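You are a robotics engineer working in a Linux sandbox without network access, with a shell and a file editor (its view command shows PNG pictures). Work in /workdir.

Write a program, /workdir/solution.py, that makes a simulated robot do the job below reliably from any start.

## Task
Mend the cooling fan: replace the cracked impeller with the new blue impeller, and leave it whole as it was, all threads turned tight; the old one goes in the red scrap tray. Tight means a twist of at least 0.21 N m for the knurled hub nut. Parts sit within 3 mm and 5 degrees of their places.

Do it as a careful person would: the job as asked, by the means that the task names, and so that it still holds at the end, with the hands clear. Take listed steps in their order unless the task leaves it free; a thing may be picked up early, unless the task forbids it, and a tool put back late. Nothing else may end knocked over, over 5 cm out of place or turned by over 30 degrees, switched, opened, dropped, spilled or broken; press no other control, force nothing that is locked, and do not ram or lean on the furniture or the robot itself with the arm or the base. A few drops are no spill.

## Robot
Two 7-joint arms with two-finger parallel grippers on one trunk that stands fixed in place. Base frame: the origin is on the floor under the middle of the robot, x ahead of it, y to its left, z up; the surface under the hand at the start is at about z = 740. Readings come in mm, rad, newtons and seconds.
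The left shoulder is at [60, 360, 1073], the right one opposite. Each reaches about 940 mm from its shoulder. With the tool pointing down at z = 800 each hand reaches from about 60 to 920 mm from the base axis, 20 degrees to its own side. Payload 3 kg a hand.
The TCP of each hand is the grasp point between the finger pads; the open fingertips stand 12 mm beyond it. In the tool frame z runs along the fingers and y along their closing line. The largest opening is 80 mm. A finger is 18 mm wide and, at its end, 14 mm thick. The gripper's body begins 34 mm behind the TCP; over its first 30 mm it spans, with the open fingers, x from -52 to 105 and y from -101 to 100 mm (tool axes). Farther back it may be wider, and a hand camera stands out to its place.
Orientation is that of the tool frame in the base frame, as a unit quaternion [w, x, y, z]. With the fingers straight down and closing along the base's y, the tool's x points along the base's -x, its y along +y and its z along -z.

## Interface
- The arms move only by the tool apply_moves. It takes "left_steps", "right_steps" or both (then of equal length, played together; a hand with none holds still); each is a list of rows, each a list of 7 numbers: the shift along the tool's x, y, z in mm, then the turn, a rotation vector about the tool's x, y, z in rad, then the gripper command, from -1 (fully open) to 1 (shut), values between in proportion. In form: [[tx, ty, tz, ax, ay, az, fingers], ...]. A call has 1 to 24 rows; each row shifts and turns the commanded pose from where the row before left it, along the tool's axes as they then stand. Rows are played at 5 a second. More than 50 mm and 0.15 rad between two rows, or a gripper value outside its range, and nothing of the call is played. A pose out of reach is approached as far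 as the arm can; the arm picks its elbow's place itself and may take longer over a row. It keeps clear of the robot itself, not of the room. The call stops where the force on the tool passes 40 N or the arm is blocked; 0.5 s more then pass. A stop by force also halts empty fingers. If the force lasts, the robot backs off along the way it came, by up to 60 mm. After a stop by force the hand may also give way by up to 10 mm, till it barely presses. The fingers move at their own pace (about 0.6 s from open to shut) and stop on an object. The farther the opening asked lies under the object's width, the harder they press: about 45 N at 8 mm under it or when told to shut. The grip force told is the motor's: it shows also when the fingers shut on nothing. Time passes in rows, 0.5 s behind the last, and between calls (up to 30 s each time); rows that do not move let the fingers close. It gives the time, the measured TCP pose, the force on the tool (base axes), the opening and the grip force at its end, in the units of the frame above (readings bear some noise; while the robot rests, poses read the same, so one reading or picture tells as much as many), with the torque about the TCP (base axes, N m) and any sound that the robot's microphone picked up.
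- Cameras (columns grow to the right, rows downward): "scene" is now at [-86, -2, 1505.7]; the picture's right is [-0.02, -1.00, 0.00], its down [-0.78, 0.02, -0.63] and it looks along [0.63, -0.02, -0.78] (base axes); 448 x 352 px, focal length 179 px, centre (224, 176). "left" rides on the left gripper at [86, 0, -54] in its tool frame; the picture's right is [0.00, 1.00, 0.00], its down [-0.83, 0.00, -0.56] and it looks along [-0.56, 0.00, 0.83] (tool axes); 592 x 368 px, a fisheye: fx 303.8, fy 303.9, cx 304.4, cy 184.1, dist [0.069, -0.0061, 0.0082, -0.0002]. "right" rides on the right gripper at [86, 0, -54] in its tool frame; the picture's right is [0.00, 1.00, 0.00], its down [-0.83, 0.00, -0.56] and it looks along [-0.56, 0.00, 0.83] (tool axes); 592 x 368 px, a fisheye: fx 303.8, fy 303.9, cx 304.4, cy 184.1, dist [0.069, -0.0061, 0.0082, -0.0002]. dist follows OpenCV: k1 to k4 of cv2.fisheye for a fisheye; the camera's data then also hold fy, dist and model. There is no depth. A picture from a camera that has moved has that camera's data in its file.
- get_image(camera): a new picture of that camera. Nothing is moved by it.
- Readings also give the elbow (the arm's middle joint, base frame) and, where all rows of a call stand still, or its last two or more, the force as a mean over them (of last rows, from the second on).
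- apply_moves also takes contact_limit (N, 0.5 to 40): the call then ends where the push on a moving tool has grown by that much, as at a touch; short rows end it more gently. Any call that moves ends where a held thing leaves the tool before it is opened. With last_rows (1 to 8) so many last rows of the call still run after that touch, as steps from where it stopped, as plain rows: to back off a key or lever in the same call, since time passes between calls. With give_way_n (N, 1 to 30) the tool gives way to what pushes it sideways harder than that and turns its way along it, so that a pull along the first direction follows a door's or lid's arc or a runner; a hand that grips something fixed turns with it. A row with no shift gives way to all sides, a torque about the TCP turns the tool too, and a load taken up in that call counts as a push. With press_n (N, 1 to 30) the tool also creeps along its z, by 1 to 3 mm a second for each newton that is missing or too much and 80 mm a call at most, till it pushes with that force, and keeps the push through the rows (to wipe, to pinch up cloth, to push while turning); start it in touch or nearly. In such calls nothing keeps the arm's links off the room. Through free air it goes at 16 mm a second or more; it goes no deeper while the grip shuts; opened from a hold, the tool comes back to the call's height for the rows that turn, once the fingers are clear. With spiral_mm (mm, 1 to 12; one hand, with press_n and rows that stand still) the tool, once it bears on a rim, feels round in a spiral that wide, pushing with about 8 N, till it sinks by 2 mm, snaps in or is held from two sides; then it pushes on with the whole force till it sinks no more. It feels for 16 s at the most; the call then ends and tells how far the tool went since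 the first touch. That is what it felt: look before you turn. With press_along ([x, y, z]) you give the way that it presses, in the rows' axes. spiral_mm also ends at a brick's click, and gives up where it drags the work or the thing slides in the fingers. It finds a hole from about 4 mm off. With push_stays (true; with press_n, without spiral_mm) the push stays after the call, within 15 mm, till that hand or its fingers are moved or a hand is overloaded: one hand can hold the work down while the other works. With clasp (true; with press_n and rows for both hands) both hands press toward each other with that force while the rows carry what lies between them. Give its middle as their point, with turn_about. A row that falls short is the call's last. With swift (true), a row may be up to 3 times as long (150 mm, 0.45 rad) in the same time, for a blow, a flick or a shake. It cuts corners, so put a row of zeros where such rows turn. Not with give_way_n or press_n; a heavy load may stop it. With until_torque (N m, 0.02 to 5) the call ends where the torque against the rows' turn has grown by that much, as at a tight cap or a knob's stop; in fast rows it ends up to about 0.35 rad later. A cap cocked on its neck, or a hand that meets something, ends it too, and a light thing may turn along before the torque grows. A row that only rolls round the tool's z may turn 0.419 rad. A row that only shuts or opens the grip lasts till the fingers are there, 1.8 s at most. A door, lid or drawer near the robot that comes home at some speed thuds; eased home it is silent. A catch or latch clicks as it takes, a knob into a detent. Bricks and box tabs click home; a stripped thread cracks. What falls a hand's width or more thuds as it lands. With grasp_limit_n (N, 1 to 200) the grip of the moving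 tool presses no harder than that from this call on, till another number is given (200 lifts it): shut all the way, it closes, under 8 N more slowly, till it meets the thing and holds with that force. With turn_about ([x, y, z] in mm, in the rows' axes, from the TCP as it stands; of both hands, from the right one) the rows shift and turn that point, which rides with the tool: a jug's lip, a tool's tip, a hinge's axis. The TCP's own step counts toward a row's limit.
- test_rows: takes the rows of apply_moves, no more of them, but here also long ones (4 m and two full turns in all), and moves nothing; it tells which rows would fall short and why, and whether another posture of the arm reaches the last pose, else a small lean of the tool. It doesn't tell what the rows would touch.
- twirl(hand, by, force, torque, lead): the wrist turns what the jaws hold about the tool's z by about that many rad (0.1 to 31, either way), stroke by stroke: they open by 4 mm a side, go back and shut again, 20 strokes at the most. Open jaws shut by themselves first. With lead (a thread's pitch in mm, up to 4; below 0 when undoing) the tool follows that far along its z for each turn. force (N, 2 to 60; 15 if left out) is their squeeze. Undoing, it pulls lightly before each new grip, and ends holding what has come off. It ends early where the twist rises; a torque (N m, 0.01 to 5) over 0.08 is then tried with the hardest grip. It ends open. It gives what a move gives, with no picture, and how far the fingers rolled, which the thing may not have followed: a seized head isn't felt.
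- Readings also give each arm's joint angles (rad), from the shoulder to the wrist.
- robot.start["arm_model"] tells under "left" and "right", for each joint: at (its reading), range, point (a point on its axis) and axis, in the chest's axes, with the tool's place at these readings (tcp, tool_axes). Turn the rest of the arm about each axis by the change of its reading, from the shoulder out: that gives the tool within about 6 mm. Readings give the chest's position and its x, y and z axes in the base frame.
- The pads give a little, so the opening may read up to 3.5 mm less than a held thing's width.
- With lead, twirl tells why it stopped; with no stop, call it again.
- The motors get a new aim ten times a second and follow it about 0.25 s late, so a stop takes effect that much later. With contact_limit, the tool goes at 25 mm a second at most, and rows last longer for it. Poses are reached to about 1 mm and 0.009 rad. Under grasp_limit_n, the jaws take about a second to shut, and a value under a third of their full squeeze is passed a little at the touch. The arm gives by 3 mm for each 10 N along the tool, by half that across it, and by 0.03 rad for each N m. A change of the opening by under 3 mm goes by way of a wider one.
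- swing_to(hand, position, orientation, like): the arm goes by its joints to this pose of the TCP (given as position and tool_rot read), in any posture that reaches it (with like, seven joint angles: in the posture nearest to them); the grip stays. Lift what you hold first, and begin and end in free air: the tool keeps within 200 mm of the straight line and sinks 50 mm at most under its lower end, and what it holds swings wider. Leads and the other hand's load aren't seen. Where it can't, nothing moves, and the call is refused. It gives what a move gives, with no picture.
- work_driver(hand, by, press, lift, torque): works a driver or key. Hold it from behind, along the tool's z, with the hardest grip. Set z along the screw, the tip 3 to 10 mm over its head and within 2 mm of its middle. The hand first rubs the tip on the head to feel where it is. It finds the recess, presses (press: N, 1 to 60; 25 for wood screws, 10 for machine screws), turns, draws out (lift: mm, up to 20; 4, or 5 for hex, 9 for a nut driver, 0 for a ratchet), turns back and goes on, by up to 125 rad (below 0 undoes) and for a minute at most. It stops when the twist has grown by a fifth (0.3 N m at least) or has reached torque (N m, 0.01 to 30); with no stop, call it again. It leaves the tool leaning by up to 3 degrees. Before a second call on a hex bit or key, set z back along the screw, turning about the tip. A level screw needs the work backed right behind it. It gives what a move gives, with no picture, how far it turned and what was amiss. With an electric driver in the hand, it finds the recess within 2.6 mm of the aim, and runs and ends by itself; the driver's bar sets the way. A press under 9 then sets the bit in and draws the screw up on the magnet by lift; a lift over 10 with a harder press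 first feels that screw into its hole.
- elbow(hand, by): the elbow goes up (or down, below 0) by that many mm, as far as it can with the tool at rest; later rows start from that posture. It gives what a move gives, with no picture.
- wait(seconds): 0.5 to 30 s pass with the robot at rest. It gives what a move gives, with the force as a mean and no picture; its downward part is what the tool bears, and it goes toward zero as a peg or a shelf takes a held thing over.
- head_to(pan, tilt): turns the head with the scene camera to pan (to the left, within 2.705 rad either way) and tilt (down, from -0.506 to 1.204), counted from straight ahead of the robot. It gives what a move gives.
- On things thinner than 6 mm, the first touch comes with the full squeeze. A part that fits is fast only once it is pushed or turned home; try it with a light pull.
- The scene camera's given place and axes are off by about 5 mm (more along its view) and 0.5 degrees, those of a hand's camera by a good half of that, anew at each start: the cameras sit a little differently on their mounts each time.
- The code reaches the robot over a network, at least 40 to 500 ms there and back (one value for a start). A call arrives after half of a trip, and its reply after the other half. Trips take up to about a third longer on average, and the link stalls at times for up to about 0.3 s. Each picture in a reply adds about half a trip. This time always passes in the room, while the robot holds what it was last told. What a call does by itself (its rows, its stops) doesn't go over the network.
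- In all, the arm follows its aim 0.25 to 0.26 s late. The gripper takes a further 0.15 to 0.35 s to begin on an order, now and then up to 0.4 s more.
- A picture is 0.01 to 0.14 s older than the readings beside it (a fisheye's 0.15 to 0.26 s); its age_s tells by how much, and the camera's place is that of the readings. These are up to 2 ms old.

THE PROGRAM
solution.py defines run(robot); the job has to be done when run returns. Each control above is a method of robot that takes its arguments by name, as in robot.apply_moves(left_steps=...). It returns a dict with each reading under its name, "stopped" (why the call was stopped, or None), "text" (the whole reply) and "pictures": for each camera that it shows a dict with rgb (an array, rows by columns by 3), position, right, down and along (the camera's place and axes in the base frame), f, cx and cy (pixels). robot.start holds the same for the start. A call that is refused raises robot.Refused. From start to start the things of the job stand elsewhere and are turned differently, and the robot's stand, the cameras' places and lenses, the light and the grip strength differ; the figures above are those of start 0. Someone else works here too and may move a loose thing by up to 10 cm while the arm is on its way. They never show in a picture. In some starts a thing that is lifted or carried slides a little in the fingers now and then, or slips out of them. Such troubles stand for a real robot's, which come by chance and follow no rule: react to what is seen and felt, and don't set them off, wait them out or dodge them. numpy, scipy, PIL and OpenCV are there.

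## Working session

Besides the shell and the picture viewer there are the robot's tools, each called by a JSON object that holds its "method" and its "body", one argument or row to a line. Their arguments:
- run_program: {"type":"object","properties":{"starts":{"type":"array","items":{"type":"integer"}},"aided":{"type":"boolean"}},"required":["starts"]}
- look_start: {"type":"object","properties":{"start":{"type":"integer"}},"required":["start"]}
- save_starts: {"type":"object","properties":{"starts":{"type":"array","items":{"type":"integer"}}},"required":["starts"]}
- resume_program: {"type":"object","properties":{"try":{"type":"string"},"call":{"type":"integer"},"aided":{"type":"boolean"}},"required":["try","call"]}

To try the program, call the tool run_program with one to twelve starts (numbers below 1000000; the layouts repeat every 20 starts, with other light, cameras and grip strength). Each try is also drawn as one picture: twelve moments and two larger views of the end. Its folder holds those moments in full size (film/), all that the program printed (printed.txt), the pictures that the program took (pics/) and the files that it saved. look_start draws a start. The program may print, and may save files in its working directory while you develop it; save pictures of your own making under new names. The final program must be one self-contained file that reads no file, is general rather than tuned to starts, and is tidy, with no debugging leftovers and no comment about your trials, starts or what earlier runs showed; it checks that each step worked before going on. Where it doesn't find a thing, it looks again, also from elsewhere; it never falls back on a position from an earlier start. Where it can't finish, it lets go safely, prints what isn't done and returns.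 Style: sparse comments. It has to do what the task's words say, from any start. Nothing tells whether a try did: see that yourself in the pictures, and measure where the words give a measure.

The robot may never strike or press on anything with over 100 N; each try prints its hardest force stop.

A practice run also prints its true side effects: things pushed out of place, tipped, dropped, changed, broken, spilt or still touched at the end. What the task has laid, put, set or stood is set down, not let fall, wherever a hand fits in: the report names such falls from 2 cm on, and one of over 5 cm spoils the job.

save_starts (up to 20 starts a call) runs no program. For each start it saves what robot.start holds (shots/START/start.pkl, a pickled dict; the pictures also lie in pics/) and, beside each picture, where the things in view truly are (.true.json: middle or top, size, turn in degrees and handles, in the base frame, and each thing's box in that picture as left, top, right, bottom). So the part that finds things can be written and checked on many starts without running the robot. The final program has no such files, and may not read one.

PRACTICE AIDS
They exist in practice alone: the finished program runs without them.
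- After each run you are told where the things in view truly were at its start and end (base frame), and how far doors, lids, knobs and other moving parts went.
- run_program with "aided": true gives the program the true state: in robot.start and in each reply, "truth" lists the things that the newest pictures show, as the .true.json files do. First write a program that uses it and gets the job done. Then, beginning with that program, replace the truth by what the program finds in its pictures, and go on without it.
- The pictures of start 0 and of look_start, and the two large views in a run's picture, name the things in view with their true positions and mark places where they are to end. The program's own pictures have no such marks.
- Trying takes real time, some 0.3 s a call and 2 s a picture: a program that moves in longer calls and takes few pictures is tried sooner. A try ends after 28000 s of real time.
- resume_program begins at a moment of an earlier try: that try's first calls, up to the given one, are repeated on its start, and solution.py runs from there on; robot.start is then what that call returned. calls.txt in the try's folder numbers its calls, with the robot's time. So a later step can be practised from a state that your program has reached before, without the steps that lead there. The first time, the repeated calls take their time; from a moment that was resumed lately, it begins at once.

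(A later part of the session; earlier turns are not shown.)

```bash
cd /workdir && cat src/vision.py src/parts.py src/dev.py src/inject.py src/x3.py mk.sh
```

```text
class View:
    """A picture with its camera. mount is the camera's shift from the given origin and its turn, in its own axes."""

    def __init__(self, picture, origin, mount):
        self.lens, self.origin, self.mount = picture, origin, mount
        self.axes = np.array([picture[key] for key in ("right", "down", "along")]).T
        self.rgb = np.asarray(picture["rgb"], np.float32)

    def eye(self):
        return self.origin + self.axes @ self.mount[:3]

    def project(self, points):
        x, y, z = np.moveaxis((points - self.eye()) @ (self.axes @ turn(*self.mount[3:])), -1, 0)
        lens = self.lens
        if lens.get("model") == "fisheye":
            off_axis = np.hypot(x, y) + 1e-9
            angle = np.arctan2(off_axis, z)
            scale = angle * np.polyval([*lens["dist"][::-1], 1], np.minimum(angle, 1.4) ** 2) / off_axis
        else:
            scale = 1 / np.maximum(z, 1e-3)
        return np.stack([lens["cx"] + lens["f"] * x * scale, lens["cy"] + lens.get("fy", lens["f"]) * y * scale], -1)

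    def sample(self, pixels):
        return cv2.remap(self.rgb, pixels.astype(np.float32), None, cv2.INTER_LINEAR, borderMode=cv2.BORDER_REPLICATE)

    def shows(self, pixels, margin=2):
        return ((pixels > margin) & (pixels < np.array(self.rgb.shape[1::-1]) - 1 - margin)).all(-1)


class Line:
    """A curve on a part. Its tint is stronger to its left, seen from above, or on it for a wire.

    behind lists the discs (radius, height) that may hide it."""

    def __init__(self, curve, count, tint, copies=1, wire=False, behind=()):
        def points(share):
            radius, angle, height = np.broadcast_arrays(*curve(np.tile(share, copies)))
            angle = angle + np.repeat(np.arange(copies), count) * 2 * np.pi / copies
            return np.stack([radius * np.cos(angle), radius * np.sin(angle), height], -1)
        share = (np.arange(count) + 0.5) / count
        self.points, self.ahead = points(share), points(share + 0.002)
        self.tint, self.copies, self.wire, self.behind = np.array(tint), copies, wire, behind


def ring(radius, height, tint, count=90, **options):
    return Line(lambda share: (radius, 2 * np.pi * share, height), count, tint, **options)


def trace(view, line, pose, reach):
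    """Looks across a line for its edge: its points in sight, the pixels found, their normals and contrast."""
    points = line.points
    pixels = view.project(placed(pose, points))
    along = view.project(placed(pose, line.ahead)) - pixels
    along /= np.linalg.norm(along, axis=1, keepdims=True) + 1e-9
    keep = view.shows(pixels, 5)
    eye = (view.eye() - pose[:3]) @ attitude(pose)
    for radius, height in line.behind:
        crossing = eye + (points - eye) * ((height - eye[2]) / (points[:, 2:] - eye[2]))
        keep &= np.hypot(*crossing[:, :2].T) > radius
    points, pixels, along = points[keep], pixels[keep], along[keep]
    normals = along[:, ::-1] * [-1, 1]
    if not len(points):
        return points, pixels, normals, np.zeros(0)
    steps = np.arange(-reach - 6, reach + 6.1, 0.5)
    across = pixels[:, None] + steps[:, None] * normals[:, None]
    profile = sum(view.sample(across + side * along[:, None]) for side in (-1.2, 0, 1.2)) @ line.tint / 3
    if line.wire:
        response = gaussian_filter1d(profile, 2, axis=1) - gaussian_filter1d(profile, 6, axis=1)
    else:
        response = -6 * gaussian_filter1d(profile, 2, axis=1, order=1)
    best = 12 + np.argmax((response * np.exp(-0.5 * (steps / reach / 1.2) ** 2))[:, 12:-12], axis=1)
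    rows = np.arange(len(best))
    best += np.argmax(response[rows[:, None], best[:, None] + [-1, 0, 1]], axis=1) - 1
    before, peak, after = (response[rows, best + k] for k in (-1, 0, 1))
    offset = steps[best] + 0.25 * (before - after) / np.minimum(before - 2 * peak + after, -1e-6)
    contrast = np.where((peak >= before) & (peak >= after), peak, 0)
    return points, pixels + offset[:, None] * normals, normals, contrast


def edges(view, shape, pose, reach):
    """The clear edges near a shape's lines, and how many were looked for."""
    found, tried = [], 0
    for line in shape:
        *columns, contrast = trace(view, line, pose, reach)
        clear = contrast > max(0.4 * np.percentile([0, *contrast], 75), 2.5)
        found.append([column[clear] for column in columns])
        tried += len(contrast)
    return [np.concatenate(column) for column in zip(*found)], tried


def fit(views, shape, pose, slack, reaches, calibrate=False):
    """Lays a shape onto its edges; tells its pose and the share of its lines that was found.

    slack tells how far each number of the pose may be off. calibrate also mends the views' common mount."""
    mount = views[0].mount
    guess = np.r_[pose, mount]
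    slack = np.r_[slack, np.repeat([3.0, 0.006], 3) * calibrate]
    free = slack > 0

    def misses(change):
        state = guess.copy()
        state[free] += change * slack[free]
        pose[:], mount[:] = state[:6], state[6:]
        return np.concatenate([((view.project(placed(pose, points)) - pixels) * normals).sum(1)
                               for view, (points, pixels, normals) in zip(views, found)])

    def cost(change):
        miss = misses(change) / max(reach / 6, 0.4)
        return np.r_[0.3 * np.sign(miss) * np.sqrt(np.log1p(miss ** 2)), change]

    pose, change = np.array(pose, float), np.zeros(free.sum())
    for reach in reaches:
        found, tried = zip(*(edges(view, shape, pose, reach) for view in views))
        change = least_squares(cost, change, x_scale="jac", max_nfev=12).x
        miss = misses(change)
    near = max(1.2, 200 / np.linalg.norm(pose[:3] - views[0].eye()))
    return pose, (abs(miss) < near).sum() / max(sum(tried), 40)


def search(view, shape, pose, shifts, spins, gap, count=1):
    """The shifts and spins of a pose at which the picture changes most across the shape's lines, each with its score."""
    scores = np.zeros((len(spins), len(shifts)))
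    for score, spin in zip(scores, spins):
        trial = pose + level((0, 0), 0, spin)
        for line in shape:
            points = placed(trial, line.points[::2])
            left = np.cross(attitude(trial)[:, 2], placed(trial, line.ahead[::2]) - points)
            left *= gap / np.linalg.norm(left, axis=1, keepdims=True)
            sides = [view.project(shifts[:, None] + points + side * left) for side in (1 - line.wire, -1)]
            step = (view.sample(sides[0]) - view.sample(sides[1])) @ line.tint
            score += (np.tanh(step / 25) * view.shows(sides[0]) * view.shows(sides[1])).sum(1)
    found = []
    while len(found) < count and scores.max() > -np.inf:
        spin, shift = np.unravel_index(scores.argmax(), scores.shape)
        found.append((pose + np.r_[shifts[shift], 0, 0, spins[spin]], scores.max()))
        scores[:, np.linalg.norm(shifts - shifts[shift], axis=1) < 14] = -np.inf
    return found


def best_match(*arguments):
    return search(*arguments)[0][0]


LIGHT, DARK = (0.33, 0.33, 0.33), (-0.33, -0.33, -0.33)
GREY, BLUE, BEIGE, BRASS, RED = (0.5, -1, 0.5), (-0.5, -0.5, 1), (0.8, 1, -0.9), (1, 0, -1), (1, -1, 0)


class Part:
    """width is where the fingers hold it, grip the height of the tool's point over its underside then.

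    It is fast while it is fixed to the fan, and stray from being gripped until it is set down."""

    def __init__(self, name, outline, details, radius, height, copies=0, width=None, grip=None):
        self.name, self.outline, self.shape = name, outline, outline + details
        self.radius, self.height, self.width, self.grip = radius, height, width, grip
        self.period = 2 * np.pi / copies if copies else 0.0
        self.spins = np.arange(-12, 12) * self.period / 24 if copies else np.zeros(1)
        self.pose, self.fast, self.stray = None, False, False

    @property
    def xy(self):
        return self.pose[:2].copy()

    @property
    def z(self):
        return self.pose[2]

    @property
    def lean(self):
        return np.hypot(*self.pose[3:5])

    def locate(self, view, span, depth=0, enough=0.5):
        """Looks for the part within span of its last place; with depth, it may also lie a little higher, lower or aslant."""
        shifts = lattice(4, span, span, 0)
        starts = [pose for rise in np.arange(-(depth // 8), depth // 8 + 1) * 8.0
                  for pose, _ in search(view, self.outline, self.pose + level((0, 0), rise), shifts, self.spins[::6], 4, 2)]
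        return self.settle(view, [self.pose] + starts, np.array([8, 0.1, 0.1]) * (depth > 0), enough)

    def hunt(self, view, span):
        """Looks for the part at any height and slant."""
        shifts, found = lattice(6 if self.period else 3, span, span, 0), []
        for slant, count in ((0, 1), (0.25, 6), (0.5, 12), (0.75, 12))[:4 if self.period else 1]:
            for lean in slant * heading(np.arange(count) * 2 * np.pi / count).T:
                for z in np.arange(TABLE + 0.8 * self.radius * np.sin(slant), SHAFT_TIP + 15, 18):
                    found += search(view, self.outline, np.r_[self.xy, z, lean, 0], shifts, self.spins[::6], 4, 2)
        starts = [pose for pose, _ in sorted(found, key=lambda match: -match[1])[:12]]
        return self.settle(view, [self.pose] + starts, np.array([15, 0.25, 0.25]), 0.5)

    def settle(self, view, starts, give, enough):
        """Takes the best fit from these first guesses, if enough of the part is seen."""
        slack, best = [10, 10, *give, 0.2 * (self.period > 0)], None
        for pose in starts:
            pose = best_match(view, self.shape, pose, lattice(2, 2, 2, 4 * give.any()), self.spins[::2], 2.5)
            pose = fit([view], self.shape, pose, slack, (10, 5))[0]
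            pose = best_match(view, [line for line in self.shape if line.copies > 1], pose, np.zeros((1, 3)), self.spins, 2.5)
            pose, share = fit([view], self.shape, pose, slack, (8, 4, 3))
            seen(self, view, pose, share, give[0])  #dbg
            if share > enough and pose[2] > TABLE - 10:
                best, enough = pose, share
                if share > 0.75:
                    break
        if best is None:
            return False
        if self.period:
            best[5] = self.pose[5] + wrap(best[5] - self.pose[5], self.period)
        self.pose = best
        return True


def make_housing():
    outline = [ring(85.9, 54, DARK, behind=[(85.9, 2.7)])]
    return Part("housing", outline, [ring(85.9, 2.7, DARK, behind=[(85.9, 54)])], 86, 59)


def make_guard():
    knob = [(19, 37), (19, 28)]
    wires = [ring(radius, height, LIGHT, wire=True, behind=knob)
             for radius, height in ((28, 19.6), (37.5, 19.4), (47, 19.2), (56.5, 18.9), (66, 16.2), (75.5, 12.05))]
    spokes = Line(lambda s: (26 + 50 * s, 0, 20.4 + 2.7 * s - 9.7 * s ** 3), 16, (0.8, -0.7, 0.5), 6, True, knob)
    rim = ring(90.5, 9.1, GREY, behind=[(90.5, 0), (86, -46)])
    return Part("guard", [rim], wires + [spokes], 91, 37, 6, width=35, grip=36)


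def make_impeller(name, tint):
    def edge(count, curve):
        return Line(curve, count, tint, 5, behind=[(26, 32)])
    blades = [edge(14, lambda s: (68.5, np.radians(-14.7 + 57.5 * s), 5 + 15.3 * s)),
              edge(7, lambda s: (38.5 + 30 * s, np.radians(-22.3 + 7.6 * s), 2.6 + 2.4 * s)),
              edge(7, lambda s: (68.5 - 30 * s, np.radians(42.8 - 9 * s - 2.5 * s * s), 20.3 - 3.5 * s))]
    return Part(name, blades[:1], blades[1:] + [ring(4.7, 32, DARK, 16)], 69, 32, 5, width=51, grip=33.5)


def make_nut():
    outline = [ring(13.42, 14, BRASS, 48), ring(4.26, 14, (-1, 0, 0.3), 20)]
    return Part("nut", outline, [], 14, 14, width=26.6, grip=14.5)


def make_tray():
    side = Line(lambda s: (np.hypot(90, 150 * s - 75), np.arctan2(150 * s - 75, 90), 27), 20, RED, 4)
    return Part("tray", [side], [], 127, 28, 4)


import pickle, traceback, sys
LOG = []; LAST = {}; NOW = {'phase': ''}
SHORT = {'fan housing': 'housing', 'finger guard': 'guard', 'knurled hub nut': 'nut', 'cracked impeller': 'old', 'blue impeller': 'new', 'red scrap tray': 'tray'}
MINE = {'housing': 'housing', 'guard': 'guard', 'nut': 'nut', 'cracked impeller': 'old', 'blue impeller': 'new', 'tray': 'tray'}
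BOTTOM = {'guard': 18.5, 'housing': 29.5, 'nut': 7, 'new': 16, 'old': 16, 'tray': 14}
np.set_printoptions(suppress=True, linewidth=200)
import builtins
OUT = open('log.txt', 'w')
def print(*a, **k):
    builtins.print(*a, file=OUT, flush=True)
    if str(a[0]).startswith(('While', 'Not done', 'The fan is', 'Traceback')): builtins.print('[%.0f]' % LAST.get('time', 0), *a)
def dbg(*a):
    print('[%.0f]' % LAST.get('time', 0), *[np.round(x, 2) if isinstance(x, (np.ndarray, float, np.floating)) else x for x in a])
def note(arm, options):
    LAST.update(arm.reply)
    for l in arm.reply['text'].split('\n'):
        if l.startswith(('left_', 'right_', 'chest', 'head', 'time', 'left joints', 'right joints', 'stops so far')) or 'changed by as much as was asked' in l or not l.strip(): continue
        print('   ##', arm.name, arm.reply['time'], arm.place.round(1), l[:200])
def record(arm, reply, camera):
    p = reply['pictures'][camera]
    T = {SHORT[t['name']]: t for t in reply.get('truth', []) if t['name'] in SHORT and 'centre' in t}
    e = {k: v for k, v in p.items() if k != 'rgb'}
    f = sys._getframe(2)
    e.update(label=f.f_code.co_name + '<' + f.f_back.f_code.co_name, phase=NOW['phase'], camera=camera, jpg=None, png=cv2.imencode('.png', p['rgb'])[1], truth=T, time=LAST.get('time', 0), seen=[])
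    if arm: e.update(mount=arm.mount, load=arm.load and MINE[arm.load.name])
    for h in ('left', 'right'):
        for k in ('position', 'tool_rot', 'grip_width'): e[h + '_' + k] = LAST.get(h + '_' + k)
    LOG.append(e)
def seen(part, view, pose, share, depth):
    span = 0
    e = LOG[-1]; n = MINE[part.name]; e['seen'].append((n, pose.copy(), share, span, depth))
    t = e['truth'].get(n)
    err = (pose[:3] + attitude(pose)[:, 2] * BOTTOM[n] - [*t['centre'][:2], np.mean(t['foot_top_z'])]).round(1) if t else pose[:3].round(1)
    if share > 0.3: print('      seen', len(LOG) - 1, e['label'], n, depth, 'share %.2f' % share, 'err' if t else 'at', err, 'lean %.1f' % np.degrees(np.hypot(*pose[3:5])))
def tell(tag):
    print('[%.0f] %s: ' % (LAST.get('time', 0), tag) + '; '.join(f"{k} {[int(v) for v in t['centre']]} {t['yaw']:.0f} t{t['tilt']}" for k, t in LOG[-1]['truth'].items()))
def phase(job, name):
    if LOG: tell('state')
    NOW['phase'] = name; print('=====', name)
def mishap(job):
    for arm in job.arms:
        if np.linalg.norm(arm.place - arm.home) > 20:
            arm.robot.wait(seconds=1.0); record(arm, job.robot.get_image(camera=arm.name), arm.name); tell('MISHAP %d' % (len(LOG) - 1))
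def gauge(arm, middle):
    if not GAUGE: return
    T = {SHORT[t['name']]: t for t in arm.robot.get_image(camera=arm.name).get('truth', []) if t['name'] in SHORT and 'centre' in t}
    if 'nut' in T and 'housing' in T: dbg('    gauge hand %.1f nut-housing %.0f housing %.0f twist %.2f z %.1f w %.1f' % (np.degrees(middle - arm.yaw), -wrap(T['nut']['yaw'] - T['housing']['yaw'], 360), T['housing']['yaw'], arm.twist, arm.place[2], arm.width), arm.force, arm.reply[arm.name + '_grip_force'])
GAUGE = False
_run = run
def run(robot):
    try: _run(robot)
    except Exception: print(traceback.format_exc())
    finally:
        if LOG: tell('end')
        pickle.dump(LOG, open('data.pkl', 'wb'))

GAUGE = True
CHANCE = dict(guard=0.45, nut=0.5, old=0.5, new=0.5)
SPAN = dict(guard=(0, 170), nut=(0, 135), old=(0, 230), new=(0, 160))
_phase = phase; STATE = {}
def phase(job, name):
    STATE['job'] = job; _phase(job, name)
_run2 = run
def run(robot):
    rng = np.random.default_rng(int(abs(robot.start['pictures']['scene']['position'][0]) * 1000 + robot.start['pictures']['scene']['f'] * 100))
    plan = {}
    for ph, n in (('take the guard off', 'guard'), ('undo the hub nut', 'nut'), ('put the cracked impeller in the tray', 'old'), ('put the blue impeller on the shaft', 'new'), ('screw the hub nut tight', 'nut'), ('clip the guard on', 'guard')):
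        d = rng.uniform(*SPAN[n])
        if rng.random() < CHANCE[n]: plan[ph] = (n, d)
    print('PLAN', plan)
    orig = robot.apply_moves
    def moves(**kw):
        job = STATE.get('job'); todo = plan.get(NOW['phase'])
        arm = job and [a for a in job.arms if a.name + '_steps' in kw][0]
        if todo and arm.load and MINE[arm.load.name] == todo[0] and len(kw) == 1:
            rows = kw[arm.name + '_steps']; p, A = arm.place.copy(), arm.axes
            d0 = apart(p, job.housing.xy)
            for k, r in enumerate(rows):
                p = p + A @ r[:3]; A = A @ turn(*r[3:6]); d = apart(p, job.housing.xy)
                if abs(d - d0) > 10 and ((d0 - todo[1]) * (d - todo[1]) <= 0 or min(d0, d) < 8 > todo[1] and min(d, d0) > todo[1]):
                    rows = [list(r) for r in rows[:k + 3]]
                    f = abs(todo[1] - d0) / abs(d - d0)
                    rows[k:k + 1] = [[v * f for v in r[:6]] + [1.0], [v * (1 - f) for v in r[:6]] + [1.0]] if 0.05 < f < 0.95 else [list(r)]
                    k += f > 0.05
                    rows += [[0.0] * 6 + [1.0] for _ in range(2)]
                    for r in rows[k:k + 2]: r[6] = 1 - (arm.load.width + 12) / 40
                    print('INJECT', todo); plan.pop(NOW['phase'])
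                    orig(**{arm.name + '_steps': rows[:24]})
                    return orig(**{arm.name + '_steps': [[0.0] * 6 + [1.0]]})
                d0 = d if abs(d - d0) > 10 else d0
        return orig(**kw)
    robot.apply_moves = moves
    _run2(robot)

_phase = phase
class Stop(BaseException): pass
def phase(job, name):
    _phase(job, name)
    if name == 'undo the hub nut': raise Stop
_run3 = run
def run(robot):
    try: _run3(robot)
    except Stop: pass
#!/bin/bash
cd /workdir/src
if [ "$1" = final ]; then cat head.py vision.py parts.py arm.py job.py | grep -v '#dbg$' > ../solution.py
else cat head.py vision.py parts.py arm.py job.py dev.py $1 > ../solution.py; fi
python -m py_compile ../solution.py && wc -l ../solution.py
```

```bash
cd /workdir && for s in 20 13 14 7 8 19; do echo "=== $s"; grep -v "^seen\|  seen" runs/033_start$s/log.txt | cut -c1-200 | head -70; done
```

```text
=== 20
===== find the fan
[28] calibrated right [-1.03  0.97 -0.8  -0.    0.01 -0.  ] 0.85
[59] calibrated left [-3.5  -0.56  1.54 -0.    0.01 -0.  ] 0.86
[59] state: housing [479, 3, 770] -108 t0; new [591, 336, 756] -85 t0; nut [479, 3, 795] -108 t0; guard [479, 3, 808] -108 t0; old [479, 3, 772] -108 t0; tray [592, -272, 754] -99 t0
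===== take the guard off
[68] holder at right 170.0 34.75
[82]   grasp guard False [ 0.67  0.62 -0.72] 34.9 [-190.    0.]
[86]   staged [0.744, 0.084, 0.525, 2.517, -1.255, 0.937, -0.709] [104.3, -263.5, 1382.4]
   ## right 87.0 [303.4  34.7 885.4] right hand out of reach, approached as far as the arm can: row 1 (row 1: the arm would meet the other arm; short by 5.0 mm and 0.0 rad)
   ## right 87.8 [303.6  34.5 885.6] right hand out of reach, approached as far as the arm can: row 1 (row 1: the arm would meet the other arm; short by 34.0 mm and 0.0 rad)
   ## right 88.7 [303.6  34.5 885.6] right hand out of reach, approached as far as the arm can: row 1 (row 1: the arm would meet the other arm; short by 33.0 mm and 0.0 rad)
   ## right 89.5 [303.6  34.5 885.6] right hand out of reach, approached as far as the arm can: row 1 (row 1: the arm would meet the other arm; short by 33.0 mm and 0.0 rad)
   ## right 90.3 [303.6  34.5 885.6] right hand out of reach, approached as far as the arm can: row 1 (row 1: the arm would meet the other arm; short by 33.0 mm and 0.0 rad)
   ## right 92.0 [303.6  34.5 885.6] right hand out of reach, approached as far as the arm can: row 1 (row 1: the arm would meet the other arm; short by 33.0 mm and 0.0 rad)
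While trying to take the guard off: the right hand can't get to [346.  27. 795.]
[95] MISHAP 17: housing [479, 4, 770] -108 t0; new [591, 336, 756] -85 t0; nut [479, 4, 795] -108 t0; guard [479, 4, 808] -108 t0; old [479, 4, 772] -108 t0; tray [592, -272, 754] -99 t0
[99]   weight [ 0.11 -0.23 -7.82]
[108] state: housing [479, 4, 770] -108 t0; new [591, 336, 756] -85 t0; nut [479, 4, 795] -108 t0; guard [479, 4, 808] -108 t0; old [479, 4, 772] -108 t0; tray [592, -272, 754] -99 t0
===== take the guard off
[111] holder at right 180.0 33.5
[129]   grasp guard False [-0.05 -0.19  2.14] 35.3 [-180.    0.]
[133]   staged [0.768, -0.051, 0.426, 2.676, -1.429, 0.749, -0.721] [78.5, -292.2, 1390.7]
[139]   holder True 93.93 758.4 [0.688, 0.529, 0.281, 2.381, -1.967, 0.833, -0.387]
[140]   press 95.03 756.4 [-1.2 -1.1  0.2]
[141]   press 95.14 756.2 [-2.5 -0.9  2.9]
[142]   press 95.44 755.4 [-3.6 -1.4  4.4]
[143]   press 95.95 755.0 [-5.  -0.6  7.8]
[144]   press 95.95 755.0 [-4.5 -0.3  9.7]
[145]   unclip 827.1 [ 2.2  0.3 -4.5] 35.3 [-5.2, -1.4, 9.6]
[146]   unclip 827.4 [ 2.2 -0.2 -7.9] 35.3 [-5.1, -1.5, 9.2]
[147]   unclip 829.1 [ 0.9  0.6 -7.6] 35.3 [-6.0, -1.3, 9.7]
[148]   unclip 830.1 [ 1.   1.  -8.7] 35.3 [-6.0, -1.7, 8.8]
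[149]   unclip 832.3 [ 0.6 -0.6 -8.3] 35.3 [-6.1, 0.2, 9.6]
   ## left 149.6 [480.4   3.9 836.6] heard: pop
[150]   unclip 836.6 [ 0.5  0.2 -0.2] 35.3 [-4.6, -0.6, 9.1]
[157]   weight [ 0.29  0.16 -0.79]
[159]   hold guard [ 0.58  0.08 37.72] [-0.18 -1.12 12.16]
[159] spot guard [360. 195. 740.] -0.52 129.88
[168]   put guard 0.08
[171] state: housing [482, 5, 770] -108 t0; new [591, 336, 756] -85 t0; nut [482, 5, 795] -108 t0; guard [480, 3, 841] -108 t1; old [482, 4, 772] -108 t0; tray [592, -272, 754] -99 t0
===== undo the hub nut
[171] end: housing [482, 5, 770] -108 t0; new [591, 336, 756] -85 t0; nut [482, 5, 795] -108 t0; guard [480, 3, 841] -108 t1; old [482, 4, 772] -108 t0; tray [592, -272, 754] -99 t0
=== 13
===== find the fan
[29] calibrated left [-0.57  0.52  4.55 -0.    0.   -0.  ] 0.86
[61] calibrated right [-2.47  0.07 -0.04 -0.    0.01  0.  ] 0.86
[61] state: housing [612, -16, 770] -73 t0; new [400, 93, 756] -13 t0; nut [612, -16, 795] -73 t0; guard [612, -16, 808] -73 t0; old [612, -16, 772] -73 t0; tray [605, -283, 754] -65 t0
===== take the guard off
[71] holder at left 205.0 12.26
[84]   grasp guard False [-0.37 -0.16  0.24] 35.1 [205.   0.]
While trying to take the guard off: it found no way there; nothing moved
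[86] MISHAP 17: housing [612, -16, 770] -73 t0; new [400, 93, 756] -13 t0; nut [612, -16, 795] -73 t0; guard [612, -16, 808] -73 t0; old [612, -16, 772] -73 t0; tray [605, -283, 754] -65 t0
[91]   weight [ 0.18  0.   -7.94]
[99] state: housing [612, -16, 770] -73 t0; new [400, 93, 756] -13 t0; nut [612, -16, 795] -73 t0; guard [612, -16, 808] -73 t0; old [612, -16, 772] -73 t0; tray [605, -283, 754] -65 t0
===== take the guard off
[103] holder at left 205.0 0.2
[122]   grasp guard False [-0.22  0.1   0.07] 35.1 [205.   0.]
While trying to take the guard off: it found no way there; nothing moved
[123] MISHAP 20: housing [612, -16, 770] -73 t0; new [400, 93, 756] -13 t0; nut [612, -16, 795] -73 t0; guard [612, -16, 808] -73 t0; old [612, -16, 772] -73 t0; tray [605, -283, 754] -65 t0
[128]   weight [-0.05  0.03 -7.77]
[136] state: housing [612, -16, 770] -73 t0; new [400, 93, 756] -13 t0; nut [612, -16, 795] -73 t0; guard [612, -16, 808] -73 t0; old [612, -16, 772] -73 t0; tray [605, -283, 754] -65 t0
===== take the guard off
[140] holder at left 205.0 -11.74
[158]   grasp guard False [1.08 0.38 0.08] 35.2 [205.   0.]
While trying to take the guard off: it found no way there; nothing moved
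[160] MISHAP 23: housing [613, -16, 770] -73 t0; new [400, 93, 756] -13 t0; nut [613, -16, 795] -73 t0; guard [613, -16, 808] -73 t0; old [613, -16, 772] -73 t0; tray [605, -283, 754] -65 t0
[164]   weight [-0.41  0.21 -7.77]
[173] state: housing [613, -16, 770] -73 t0; new [400, 93, 756] -13 t0; nut [613, -16, 795] -73 t0; guard [613, -16, 808] -73 t0; old [613, -16, 772] -73 t0; tray [605, -283, 754] -65 t0
===== take the guard off
[177] holder at left 195.0 -15.15
[195]   grasp guard False [-0.26  0.23  0.25] 35.1 [195.   0.]
While trying to take the guard off: it found no way there; nothing moved
[196] MISHAP 26: housing [612, -16, 770] -73 t0; new [400, 93, 756] -13 t0; nut [612, -16, 795] -73 t0; guard [612, -16, 808] -73 t0; old [612, -16, 772] -73 t0; tray [605, -283, 754] -65 t0
[201]   weight [-0.19 -0.21 -7.83]
[209] state: housing [612, -16, 770] -73 t0; new [400, 93, 756] -13 t0; nut [612, -16, 795] -73 t0; guard [612, -16, 808] -73 t0; old [612, -16, 772] -73 t0; tray [605, -283, 754] -65 t0
===== take the guard off
[213] holder at left 165.0 -22.91
[229]   grasp guard False [ 0.06 -0.35 -0.12] 35.1 [165.   0.]
[234]   staged [0.351, 0.063, 0.377, 2.531, -2.129, 0.422, -0.665] [139.7, 297.2, 1385.9]
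[241]   holder True 93.43 757.7 [0.433, 0.642, 0.232, 2.138, -2.447, 0.583, -0.471]
[242]   press 93.62 756.7 [-0.8  0.6  1.3]
[243]   press 93.84 756.3 [-0.6 -0.4  3.3]
[244]   press 94.39 755.5 [-1.3  0.5  4.2]
[245]   press 94.59 755.2 [-3.8  3.2  8.1]
[246]   unclip 825.0 [ 2.2  0.9 -1.8] 35.1 [-3.5, 0.5, 6.8]
[247]   unclip 825.1 [ 1.3 -1.1 -6. ] 35.1 [-2.9, 1.7, 6.9]
   ## right 248.2 [612.9 -16.2 829.6] heard: pop
[248]   unclip 829.6 [ 0.   0.  -0.6] 35.1 [-3.4, 1.9, 7.3]
[257]   weight [ 0.47  0.16 -0.66]
[259]   hold guard [-0.18  0.07 35.61] [  0.01   0.19 -12.78]
[259] spot guard [ 415. -125.  740.] 0.01 127.83
[268]   put guard 0.49
[271] state: housing [613, -17, 770] -73 t0; new [399, 98, 756] -10 t0; nut [613, -17, 795] -73 t0; guard [612, -17, 840] -73 t0; old [613, -17, 772] -73 t0; tray [605, -283, 754] -65 t0
===== undo the hub nut
[271] end: housing [613, -17, 770] -73 t0; new [399, 98, 756] -10 t0; nut [613, -17, 795] -73 t0; guard [612, -17, 840] -73 t0; old [613, -17, 772] -73 t0; tray [605, -283, 754] -65 t0
=== 14
===== find the fan
[30] calibrated right [-1.43  1.72 -0.92  0.   -0.   -0.01] 0.85
[30] state: housing [747, -117, 770] -74 t0; new [763, 113, 756] -180 t0; nut [747, -117, 795] -74 t0; guard [747, -117, 808] -74 t0; old [748, -117, 772] -74 t0; tray [610, -348, 754] -86 t0
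===== take the guard off
[39] holder at left 165.0 30.88
[51]   grasp guard False [ 1.19 -1.78  0.54] 35.0 [165.   0.]
While trying to take the guard off: it found no way there; nothing moved
[53] MISHAP 11: housing [747, -118, 770] -74 t0; new [763, 113, 756] -180 t0; nut [747, -118, 795] -74 t0; guard [747, -118, 808] -74 t0; old [747, -118, 772] -74 t0; tray [610, -348, 754] -86 t0
[58]   weight [-0.25 -0.28 -7.69]
[65] state: housing [747, -118, 770] -74 t0; new [763, 113, 756] -180 t0; nut [747, -118, 795] -74 t0; guard [747, -118, 808] -74 t0; old [747, -118, 772] -74 t0; tray [610, -348, 754] -86 t0
===== take the guard off
[69] holder at left 165.0 18.88
[86]   grasp guard False [-0.15  0.81  0.09] 35.1 [165.   0.]
While trying to take the guard off: it found no way there; nothing moved
[87] MISHAP 14: housing [748, -117, 770] -74 t0; new [763, 113, 756] -180 t0; nut [748, -117, 795] -74 t0; guard [748, -117, 808] -74 t0; old [748, -117, 772] -74 t0; tray [610, -348, 754] -86 t0
[91]   weight [-0.22 -0.24 -8.06]
[98] state: housing [748, -117, 770] -74 t0; new [763, 113, 756] -180 t0; nut [748, -117, 795] -74 t0; guard [748, -117, 808] -74 t0; old [748, -117, 772] -74 t0; tray [610, -348, 754] -86 t0
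===== take the guard off
[102] holder at left 175.0 16.21
[120]   grasp guard False [-0.51 -0.09 -0.66] 34.9 [175.   0.]
While trying to take the guard off: it found no way there; nothing moved
[121] MISHAP 17: housing [748, -119, 770] -74 t0; new [763, 113, 756] -180 t0; nut [748, -119, 795] -74 t0; guard [748, -119, 808] -74 t0; old [748, -119, 772] -74 t0; tray [610, -348, 754] -86 t0
[125]   weight [ 0.27  0.05 -8.07]
[133] state: housing [748, -119, 770] -74 t0; new [763, 113, 756] -180 t0; nut [748, -119, 795] -74 t0; guard [748, -119, 808] -74 t0; old [748, -119, 772] -74 t0; tray [610, -348, 754] -86 t0
===== take the guard off
[136] holder at left 165.0 6.88
[153]   grasp guard False [-0.26  0.25  0.53] 35.2 [165.   0.]
While trying to take the guard off: it found no way there; nothing moved
[155] MISHAP 20: housing [749, -118, 770] -74 t0; new [763, 113, 756] -180 t0; nut [749, -118, 795] -74 t0; guard [749, -118, 808] -74 t0; old [749, -118, 772] -74 t0; tray [610, -348, 754] -86 t0
[159]   weight [-0.12  0.15 -7.65]
[166] state: housing [749, -118, 770] -74 t0; new [763, 113, 756] -180 t0; nut [749, -118, 795] -74 t0; guard [749, -118, 808] -74 t0; old [749, -118, 772] -74 t0; tray [610, -348, 754] -86 t0
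===== take the guard off
[170] holder at left 175.0 4.86
[188]   grasp guard False [ 0.7  -0.21  0.29] 35.0 [175.   0.]
While trying to take the guard off: it found no way there; nothing moved
[189] MISHAP 23: housing [749, -118, 770] -74 t0; new [763, 113, 756] -180 t0; nut [749, -118, 795] -74 t0; guard [749, -118, 808] -74 t0; old [749, -118, 772] -74 t0; tray [610, -348, 754] -86 t0
[193]   weight [-0.15  0.11 -7.71]
[200] state: housing [749, -118, 770] -74 t0; new [763, 113, 756] -180 t0; nut [749, -118, 795] -74 t0; guard [749, -118, 808] -74 t0; old [749, -118, 772] -74 t0; tray [610, -348, 754] -86 t0
===== take the guard off
[204] holder at left 185.0 -3.19
[224]   grasp guard False [-0.94 -1.35  0.5 ] 35.0 [185.   0.]
While trying to take the guard off: it found no way there; nothing moved
[225] MISHAP 26: housing [749, -118, 770] -74 t0; new [763, 113, 756] -180 t0; nut [749, -118, 795] -74 t0; guard [749, -118, 808] -74 t0; old [749, -118, 772] -74 t0; tray [610, -348, 754] -86 t0
Not done: take the guard off, undo the hub nut, put the cracked impeller in the tray, put the blue impeller on the shaft, screw the hub nut tight, clip the guard on
[229]   weight [-0.09 -0.33 -8.03]
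[237] end: housing [749, -118, 770] -74 t0; new [763, 113, 756] -180 t0; nut [749, -118, 795] -74 t0; guard [749, -118, 808] -74 t0; old [749, -118, 772] -74 t0; tray [610, -348, 754] -86 t0
=== 7
===== find the fan
[29] calibrated left [ 1.76 -1.67  2.27 -0.    0.   -0.  ] 0.87
[57] calibrated right [-1.22 -1.97 -3.98 -0.    0.   -0.  ] 0.87
[57] state: housing [617, -36, 770] -91 t0; new [479, 182, 756] -78 t0; nut [617, -36, 795] -91 t0; guard [617, -36, 808] -91 t0; old [617, -36, 772] -91 t0; tray [504, -273, 754] -99 t0
===== take the guard off
[67] holder at left 175.0 27.6
[79]   grasp guard False [-0.05  0.21 -0.54] 35.4 [175.   0.]
[84]   staged [0.485, 0.155, 0.389, 2.433, -1.758, 0.614, -0.805] [156.7, 271.7, 1375.6]
   ## left 84.5 [436.9 -20.5 890.3] left hand out of reach, approached as far as the arm can: row 1 (row 1: the arm would meet the other arm; short by 10.0 mm and 0.0 rad)
   ## left 85.3 [436.8 -20.2 890.4] left hand out of reach, approached as far as the arm can: row 1 (row 1: the arm would meet the other arm; short by 35.0 mm and 0.0 rad)
   ## left 86.1 [436.8 -20.2 890.5] left hand out of reach, approached as far as the arm can: row 1 (row 1: the arm would meet the other arm; short by 35.0 mm and 0.0 rad)
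   ## left 86.9 [436.8 -20.2 890.4] left hand out of reach, approached as far as the arm can: row 1 (row 1: the arm would meet the other arm; short by 35.0 mm and 0.0 rad)
   ## left 87.6 [436.8 -20.2 890.5] left hand out of reach, approached as far as the arm can: row 1 (row 1: the arm would meet the other arm; short by 35.0 mm and 0.0 rad)
   ## left 89.2 [436.8 -20.2 890.4] left hand out of reach, approached as far as the arm can: row 1 (row 1: the arm would meet the other arm; short by 36.0 mm and 0.0 rad)
   ## left 91.2 [453.4  21.4 912. ] stopped (left hand): the arm was blocked (arm near the other arm); the commanded pose is now the measured one
While trying to take the guard off: the left hand can't get to [483. -24. 795.]
[91] MISHAP 18: housing [617, -36, 770] -90 t0; new [479, 182, 756] -78 t0; nut [617, -36, 795] -90 t0; guard [617, -36, 808] -90 t0; old [617, -36, 772] -90 t0; tray [504, -273, 754] -99 t0
[91] MISHAP 19: housing [617, -36, 770] -90 t0; new [479, 182, 756] -78 t0; nut [617, -36, 795] -90 t0; guard [617, -36, 808] -90 t0; old [617, -36, 772] -90 t0; tray [504, -273, 754] -99 t0
[100]   weight [ 0.1   0.03 -7.72]
[107] state: housing [617, -36, 770] -90 t0; new [479, 182, 756] -78 t0; nut [617, -36, 795] -90 t0; guard [617, -36, 808] -90 t0; old [617, -36, 772] -90 t0; tray [504, -273, 754] -99 t0
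===== take the guard off
[111] holder at left 175.0 15.79
[128]   grasp guard False [-0.09  0.4  -0.1 ] 35.2 [175.   0.]
[132]   staged [0.483, 0.155, 0.389, 2.433, -1.761, 0.606, -0.803] [156.5, 274.4, 1372.3]
   ## left 133.1 [431.7 -18.8 901.1] left hand out of reach, approached as far as the arm can: row 1 (row 1: the arm would meet the other arm; short by 21.0 mm and 0.0 rad)
   ## left 133.9 [431.7 -18.7 901.1] left hand out of reach, approached as far as the arm can: row 1 (row 1: the arm would meet the other arm; short by 39.0 mm and 0.0 rad)
   ## left 134.7 [431.7 -18.7 901. ] left hand out of reach, approached as far as the arm can: row 1 (row 1: the arm would meet the other arm; short by 39.0 mm and 0.0 rad)
   ## left 135.4 [431.7 -18.7 901. ] left hand out of reach, approached as far as the arm can: row 1 (row 1: the arm would meet the other arm; short by 39.0 mm and 0.0 rad)
   ## left 136.2 [431.7 -18.7 901. ] left hand out of reach, approached as far as the arm can: row 1 (row 1: the arm would meet the other arm; short by 39.0 mm and 0.0 rad)
   ## left 137.7 [431.7 -18.7 901.1] left hand out of reach, approached as far as the arm can: row 1 (row 1: the arm would meet the other arm; short by 39.0 mm and 0.0 rad)
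While trying to take the guard off: the left hand can't get to [482. -24. 795.]
[142] MISHAP 22: housing [617, -35, 770] -90 t0; new [479, 182, 756] -78 t0; nut [617, -35, 795] -90 t0; guard [617, -35, 808] -90 t0; old [617, -35, 772] -90 t0; tray [504, -273, 754] -99 t0
[146]   weight [-0.13  0.11 -7.97]
[153] state: housing [617, -35, 770] -90 t0; new [479, 182, 756] -78 t0; nut [617, -35, 795] -90 t0; guard [617, -35, 808] -90 t0; old [617, -35, 772] -90 t0; tray [504, -273, 754] -99 t0
===== take the guard off
[157] holder at left 185.0 6.39
[174]   grasp guard False [-0.69 -0.82  0.12] 35.0 [185.   0.]
While trying to take the guard off: it found no way there; nothing moved
[175] MISHAP 25: housing [618, -36, 770] -90 t0; new [479, 182, 756] -78 t0; nut [618, -36, 795] -90 t0; guard [618, -36, 808] -90 t0; old [618, -36, 772] -90 t0; tray [504, -273, 754] -99 t0
[180]   weight [-0.14 -0.27 -7.68]
[187] state: housing [618, -36, 770] -90 t0; new [479, 182, 756] -78 t0; nut [618, -36, 795] -90 t0; guard [618, -36, 808] -90 t0; old [618, -36, 772] -90 t0; tray [504, -273, 754] -99 t0
===== take the guard off
[191] holder at left 175.0 4.1
[207]   grasp guard False [-0.15  0.01  0.81] 34.9 [175.   0.]
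[211]   staged [0.496, 0.155, 0.379, 2.435, -1.759, 0.613, -0.803] [154.4, 272.6, 1376.9]
   ## left 211.8 [431.  -18.4 903.6] left hand out of reach, approached as far as the arm can: row 1 (row 1: the arm would meet the other arm; short by 25.0 mm and 0.0 rad)
   ## left 212.6 [430.9 -18.4 903.6] left hand out of reach, approached as far as the arm can: row 1 (row 1: the arm would meet the other arm; short by 30.0 mm and 0.0 rad)
   ## left 213.4 [430.9 -18.4 903.6] left hand out of reach, approached as far as the arm can: row 1 (row 1: the arm would meet the other arm; short by 29.0 mm and 0.0 rad)
   ## left 214.2 [430.9 -18.4 903.6] left hand out of reach, approached as far as the arm can: row 1 (row 1: the arm would meet the other arm; short by 30.0 mm and 0.0 rad)
   ## left 214.9 [430.9 -18.4 903.6] left hand out of reach, approached as far as the arm can: row 1 (row 1: the arm would meet the other arm; short by 30.0 mm and 0.0 rad)
   ## left 216.5 [430.9 -18.4 903.6] left hand out of reach, approached as far as the arm can: row 1 (row 1: the arm would meet the other arm; short by 31.0 mm and 0.0 rad)
While trying to take the guard off: the left hand can't get to [483. -23. 795.]
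[220] MISHAP 28: housing [617, -35, 770] -90 t0; new [479, 182, 756] -78 t0; nut [617, -35, 795] -90 t0; guard [617, -35, 808] -90 t0; old [617, -35, 772] -90 t0; tray [504, -273, 754] -99 t0
[224]   weight [ 0.08  0.05 -8.07]
[232] state: housing [617, -35, 770] -90 t0; new [479, 182, 756] -78 t0; nut [617, -35, 795] -90 t0; guard [617, -35, 808] -90 t0; old [617, -35, 772] -90 t0; tray [504, -273, 754] -99 t0
===== take the guard off
[236] holder at left 165.0 -5.36
[254]   grasp guard False [-0.85  0.23 -0.06] 35.1 [165.   0.]
[258]   staged [0.911, 0.101, -0.162, 2.475, -2.096, 0.401, -0.656] [141.2, 280.1, 1381.4]
[264]   holder True 94.62 757.9 [0.817, 0.665, -0.124, 2.046, -2.426, 0.435, -0.291]
[265]   press 94.94 757.1 [-0.7  1.3  2.3]
[266]   press 95.23 756.7 [-0.4  0.1  1.9]
[267]   press 95.3 756.3 [-1.8  0.7  5.4]
[268]   press 95.56 755.7 [-3.6  1.9  6.5]
[268]   press 96.0 754.9 [-5.7  2.5  8.1]
[270]   unclip 825.3 [ 1.8 -1.2 -1.5] 35.1 [-4.5, 2.0, 8.6]
[271]   unclip 825.5 [ 2.4  0.5 -6.5] 35.1 [-4.8, 1.7, 8.7]
[271]   unclip 826.0 [ 2.1  0.1 -8. ] 35.1 [-4.1, 2.4, 8.3]
   ## right 272.1 [618.2 -34.3 830.9] heard: pop
[272]   unclip 830.9 [-0.7  0.2 -0.8] 35.1 [-2.5, 2.3, 8.5]
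=== 8
===== find the fan
[28] calibrated right [ 1.03  1.28  1.9  -0.01 -0.   -0.  ] 0.85
[57] calibrated left [ 2.44  0.94  3.63 -0.01  0.   -0.  ] 0.85
[57] state: housing [499, 31, 770] -56 t0; new [561, 265, 756] 178 t0; nut [499, 31, 795] -56 t0; guard [499, 31, 808] -56 t0; old [499, 31, 772] -56 t0; tray [556, -217, 754] -102 t0
===== take the guard off
[67] holder at right 170.0 34.75
[83]   grasp guard False [ 1.35  0.3  -0.26] 34.7 [-190.    0.]
While trying to take the guard off: it found no way there; nothing moved
[84] MISHAP 17: housing [499, 32, 770] -56 t0; new [561, 265, 756] 178 t0; nut [499, 32, 795] -56 t0; guard [499, 32, 808] -56 t0; old [499, 32, 772] -56 t0; tray [556, -217, 754] -102 t0
[88]   weight [-0.31  0.11 -7.99]
[97] state: housing [499, 32, 770] -56 t0; new [561, 265, 756] 178 t0; nut [499, 32, 795] -56 t0; guard [499, 32, 808] -56 t0; old [499, 32, 772] -56 t0; tray [556, -217, 754] -102 t0
===== take the guard off
[100] holder at right 180.0 33.5
[120]   grasp guard False [-0.12 -0.07  0.65] 35.3 [-180.    0.]
[124]   staged [0.831, 0.042, 0.347, 2.571, -1.443, 0.778, -0.742] [96.8, -271.0, 1385.4]
   ## right 124.9 [317.9  34.1 890.2] right hand out of reach, approached as far as the arm can: row 1 (row 1: the arm would meet the other arm; short by 11.0 mm and 0.0 rad)
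   ## right 125.7 [317.8  33.8 890.4] right hand out of reach, approached as far as the arm can: row 1 (row 1: the arm would meet the other arm; short by 35.0 mm and 0.0 rad)
   ## right 126.5 [317.8  33.8 890.4] right hand out of reach, approached as far as the arm can: row 1 (row 1: the arm would meet the other arm; short by 36.0 mm and 0.0 rad)
   ## right 127.3 [317.8  33.8 890.3] right hand out of reach, approached as far as the arm can: row 1 (row 1: the arm would meet the other arm; short by 35.0 mm and 0.0 rad)
   ## right 128.1 [317.8  33.8 890.4] right hand out of reach, approached as far as the arm can: row 1 (row 1: the arm would meet the other arm; short by 36.0 mm and 0.0 rad)
   ## right 129.7 [317.8  33.8 890.3] right hand out of reach, approached as far as the arm can: row 1 (row 1: the arm would meet the other arm; short by 35.0 mm and 0.0 rad)
While trying to take the guard off: the right hand can't get to [364.  32. 795.]
[134] MISHAP 20: housing [499, 32, 770] -56 t0; new [561, 265, 756] 178 t0; nut [499, 32, 795] -56 t0; guard [499, 32, 808] -56 t0; old [499, 32, 772] -56 t0; tray [556, -217, 754] -102 t0
[137]   weight [-0.26  0.16 -7.82]
[145] state: housing [499, 32, 770] -56 t0; new [561, 265, 756] 178 t0; nut [499, 32, 795] -56 t0; guard [499, 32, 808] -56 t0; old [499, 32, 772] -56 t0; tray [556, -217, 754] -102 t0
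===== take the guard off
[150] holder at right 160.0 33.01
[169]   grasp guard False [-0.56  0.2  -0.15] 35.0 [-200.    0.]
While trying to take the guard off: it found no way there; nothing moved
[170] MISHAP 23: housing [499, 32, 770] -56 t0; new [561, 265, 756] 178 t0; nut [499, 32, 795] -56 t0; guard [499, 32, 808] -56 t0; old [499, 32, 772] -56 t0; tray [556, -217, 754] -102 t0
[173]   weight [ 0.1   0.14 -7.79]
[182] state: housing [499, 32, 770] -56 t0; new [561, 265, 756] 178 t0; nut [499, 32, 795] -56 t0; guard [499, 32, 808] -56 t0; old [499, 32, 772] -56 t0; tray [556, -217, 754] -102 t0
===== take the guard off
[186] holder at right 190.0 31.75
[202]   grasp guard False [ 0.2  -0.18 -0.52] 34.8 [-170.    0.]
[206]   staged [1.031, -0.059, 0.038, 2.691, -1.705, 0.62, -0.707] [89.8, -304.5, 1391.8]
[213]   holder True 93.3 758.3 [0.993, 0.532, -0.075, 2.318, -2.149, 0.616, -0.307]
[214]   press 93.68 757.6 [-0.3 -0.4  1.3]
[215]   press 93.48 757.5 [-2.6  0.4  2.2]
[216]   press 93.58 757.4 [-1.3 -0.3  5.6]
[216]   press 93.95 756.6 [-2.1 -0.2  4.6]
[217]   press 94.03 756.3 [-5.2 -2.8  7.6]
[218]   press 94.22 755.6 [-5.3 -2.7 10.2]
[220]   unclip 824.6 [ 1.2  0.7 -1.1] 34.8 [-4.7, -1.0, 7.0]
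[220]   unclip 824.7 [ 4.2 -1.3 -6.4] 34.8 [-4.3, -1.4, 6.6]
   ## left 222.1 [499.4  32.7 828.4] heard: pop
[222]   unclip 828.4 [-0.5  0.4 -0.7] 34.8 [-2.9, -1.5, 7.8]
While trying to take the guard off: it found no way there; nothing moved
[225] MISHAP 26: housing [500, 32, 770] -56 t0; new [561, 265, 756] 178 t0; nut [500, 32, 795] -56 t0; guard [500, 33, 811] -56 t0; old [500, 32, 772] -56 t0; tray [556, -217, 754] -102 t0
[225] MISHAP 27: housing [500, 32, 770] -56 t0; new [561, 265, 756] 178 t0; nut [500, 32, 795] -56 t0; guard [500, 33, 811] -56 t0; old [500, 32, 772] -56 t0; tray [556, -217, 754] -102 t0
[231]   weight [ 0.13  0.1  -0.84]
[233]   hold guard [ 0.28 -0.05 35.14] [-0.04 -0.23  3.95]
[233] spot guard [400. 405. 740.] 0.0 126.0
[243]   put guard 0.56
[254] state: housing [500, 32, 770] -56 t0; new [561, 265, 756] 178 t0; nut [500, 32, 795] -56 t0; guard [500, 32, 840] -56 t0; old [500, 32, 772] -56 t0; tray [556, -217, 754] -102 t0
===== take the guard off
[254] state: housing [500, 32, 770] -56 t0; new [561, 265, 756] 178 t0; nut [500, 32, 795] -56 t0; guard [500, 32, 840] -56 t0; old [500, 32, 772] -56 t0; tray [556, -217, 754] -102 t0
===== undo the hub nut
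[254] end: housing [500, 32, 770] -56 t0; new [561, 265, 756] 178 t0; nut [500, 32, 795] -56 t0; guard [500, 32, 840] -56 t0; old [500, 32, 772] -56 t0; tray [556, -217, 754] -102 t0
=== 19
===== find the fan
[29] calibrated left [ 0.24 -2.93 -1.29 -0.    0.    0.  ] 0.86
[29] state: housing [758, 94, 770] -72 t0; new [685, 325, 756] 145 t0; nut [758, 94, 795] -72 t0; guard [758, 94, 808] -72 t0; old [758, 94, 772] -72 t0; tray [732, -189, 754] -67 t0
===== take the guard off
[38] holder at right 170.0 34.75
[51]   grasp guard False [-0.23  0.31 -0.9 ] 35.1 [-190.    0.]
While trying to take the guard off: it found no way there; nothing moved
[53] MISHAP 11: housing [758, 95, 770] -72 t0; new [685, 325, 756] 145 t0; nut [758, 95, 795] -72 t0; guard [758, 95, 808] -72 t0; old [758, 95, 772] -72 t0; tray [732, -189, 754] -67 t0
[56]   weight [-0.33  0.29 -7.7 ]
[65] state: housing [758, 95, 770] -72 t0; new [685, 325, 756] 145 t0; nut [758, 95, 795] -72 t0; guard [758, 95, 808] -72 t0; old [758, 95, 772] -72 t0; tray [732, -189, 754] -67 t0
===== take the guard off
[69] holder at right 180.0 33.5
[87]   grasp guard False [-0.16  0.57  1.21] 35.0 [-180.    0.]
While trying to take the guard off: it found no way there; nothing moved
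[88] MISHAP 14: housing [758, 94, 770] -72 t0; new [685, 325, 756] 145 t0; nut [758, 94, 795] -72 t0; guard [758, 94, 808] -72 t0; old [758, 94, 772] -72 t0; tray [732, -189, 754] -67 t0
[91]   weight [-0.05  0.1  -7.89]
[100] state: housing [758, 94, 770] -72 t0; new [685, 325, 756] 145 t0; nut [758, 94, 795] -72 t0; guard [758, 94, 808] -72 t0; old [758, 94, 772] -72 t0; tray [732, -189, 754] -67 t0
===== take the guard off
[104] holder at right 190.0 31.75
[121]   grasp guard False [-0.36  0.06 -0.29] 34.9 [-170.    0.]
While trying to take the guard off: it found no way there; nothing moved
[122] MISHAP 17: housing [758, 95, 770] -72 t0; new [685, 325, 756] 145 t0; nut [758, 95, 795] -72 t0; guard [758, 95, 808] -72 t0; old [758, 95, 772] -72 t0; tray [732, -189, 754] -67 t0
[126]   weight [-0.16  0.36 -7.92]
[134] state: housing [758, 95, 770] -72 t0; new [685, 325, 756] 145 t0; nut [758, 95, 795] -72 t0; guard [758, 95, 808] -72 t0; old [758, 95, 772] -72 t0; tray [732, -189, 754] -67 t0
===== take the guard off
[138] holder at right 160.0 22.84
[154]   grasp guard False [-0.24 -0.19 -0.3 ] 34.9 [-200.    0.]
[158]   staged [0.499, 0.792, 0.572, 1.548, -1.424, 1.176, -1.082] [278.7, -191.3, 1246.2]
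[164]   holder True 93.91 757.9 [0.504, 1.171, 0.436, 1.23, -1.588, 1.018, -1.068]
[165]   press 94.13 757.8 [-1.1 -0.3  0.2]
[166]   press 94.33 757.4 [-0.5  0.1  1.8]
[167]   press 95.16 756.1 [-1.6 -0.4  1.8]
[168]   press 95.57 755.5 [0.  0.6 2.1]
[168]   press 95.74 755.0 [-0.3  0.7  3.3]
[169]   press 95.71 755.0 [-1.5  0.9  6.5]
[170]   unclip 824.8 [ 2.3 -0.2 -4.3] 34.9 [-1.2, 1.0, 4.8]
[171]   unclip 824.9 [ 2.8 -0.3 -6.1] 34.9 [-1.2, 0.2, 5.9]
   ## left 172.1 [757.7  92.7 830.4] heard: pop
[172]   unclip 830.4 [-0.9 -0.3 -0.8] 34.9 [-0.6, 1.5, 5.4]
[180]   weight [-0.17 -0.12 -0.76]
[182]   hold guard [ 0.25  0.02 35.58] [ -0.14  -0.02 -11.82]
[182] spot guard [545. 170. 740.] 0.0 126.0
[190]   put guard 0.82
[193] state: housing [758, 93, 770] -72 t0; new [685, 325, 756] 145 t0; nut [758, 93, 795] -72 t0; guard [758, 93, 841] -72 t0; old [758, 93, 772] -72 t0; tray [732, -189, 754] -67 t0
===== undo the hub nut
[193] end: housing [758, 93, 770] -72 t0; new [685, 325, 756] 145 t0; nut [758, 93, 795] -72 t0; guard [758, 93, 841] -72 t0; old [758, 93, 772] -72 t0; tray [732, -189, 754] -67 t0
```

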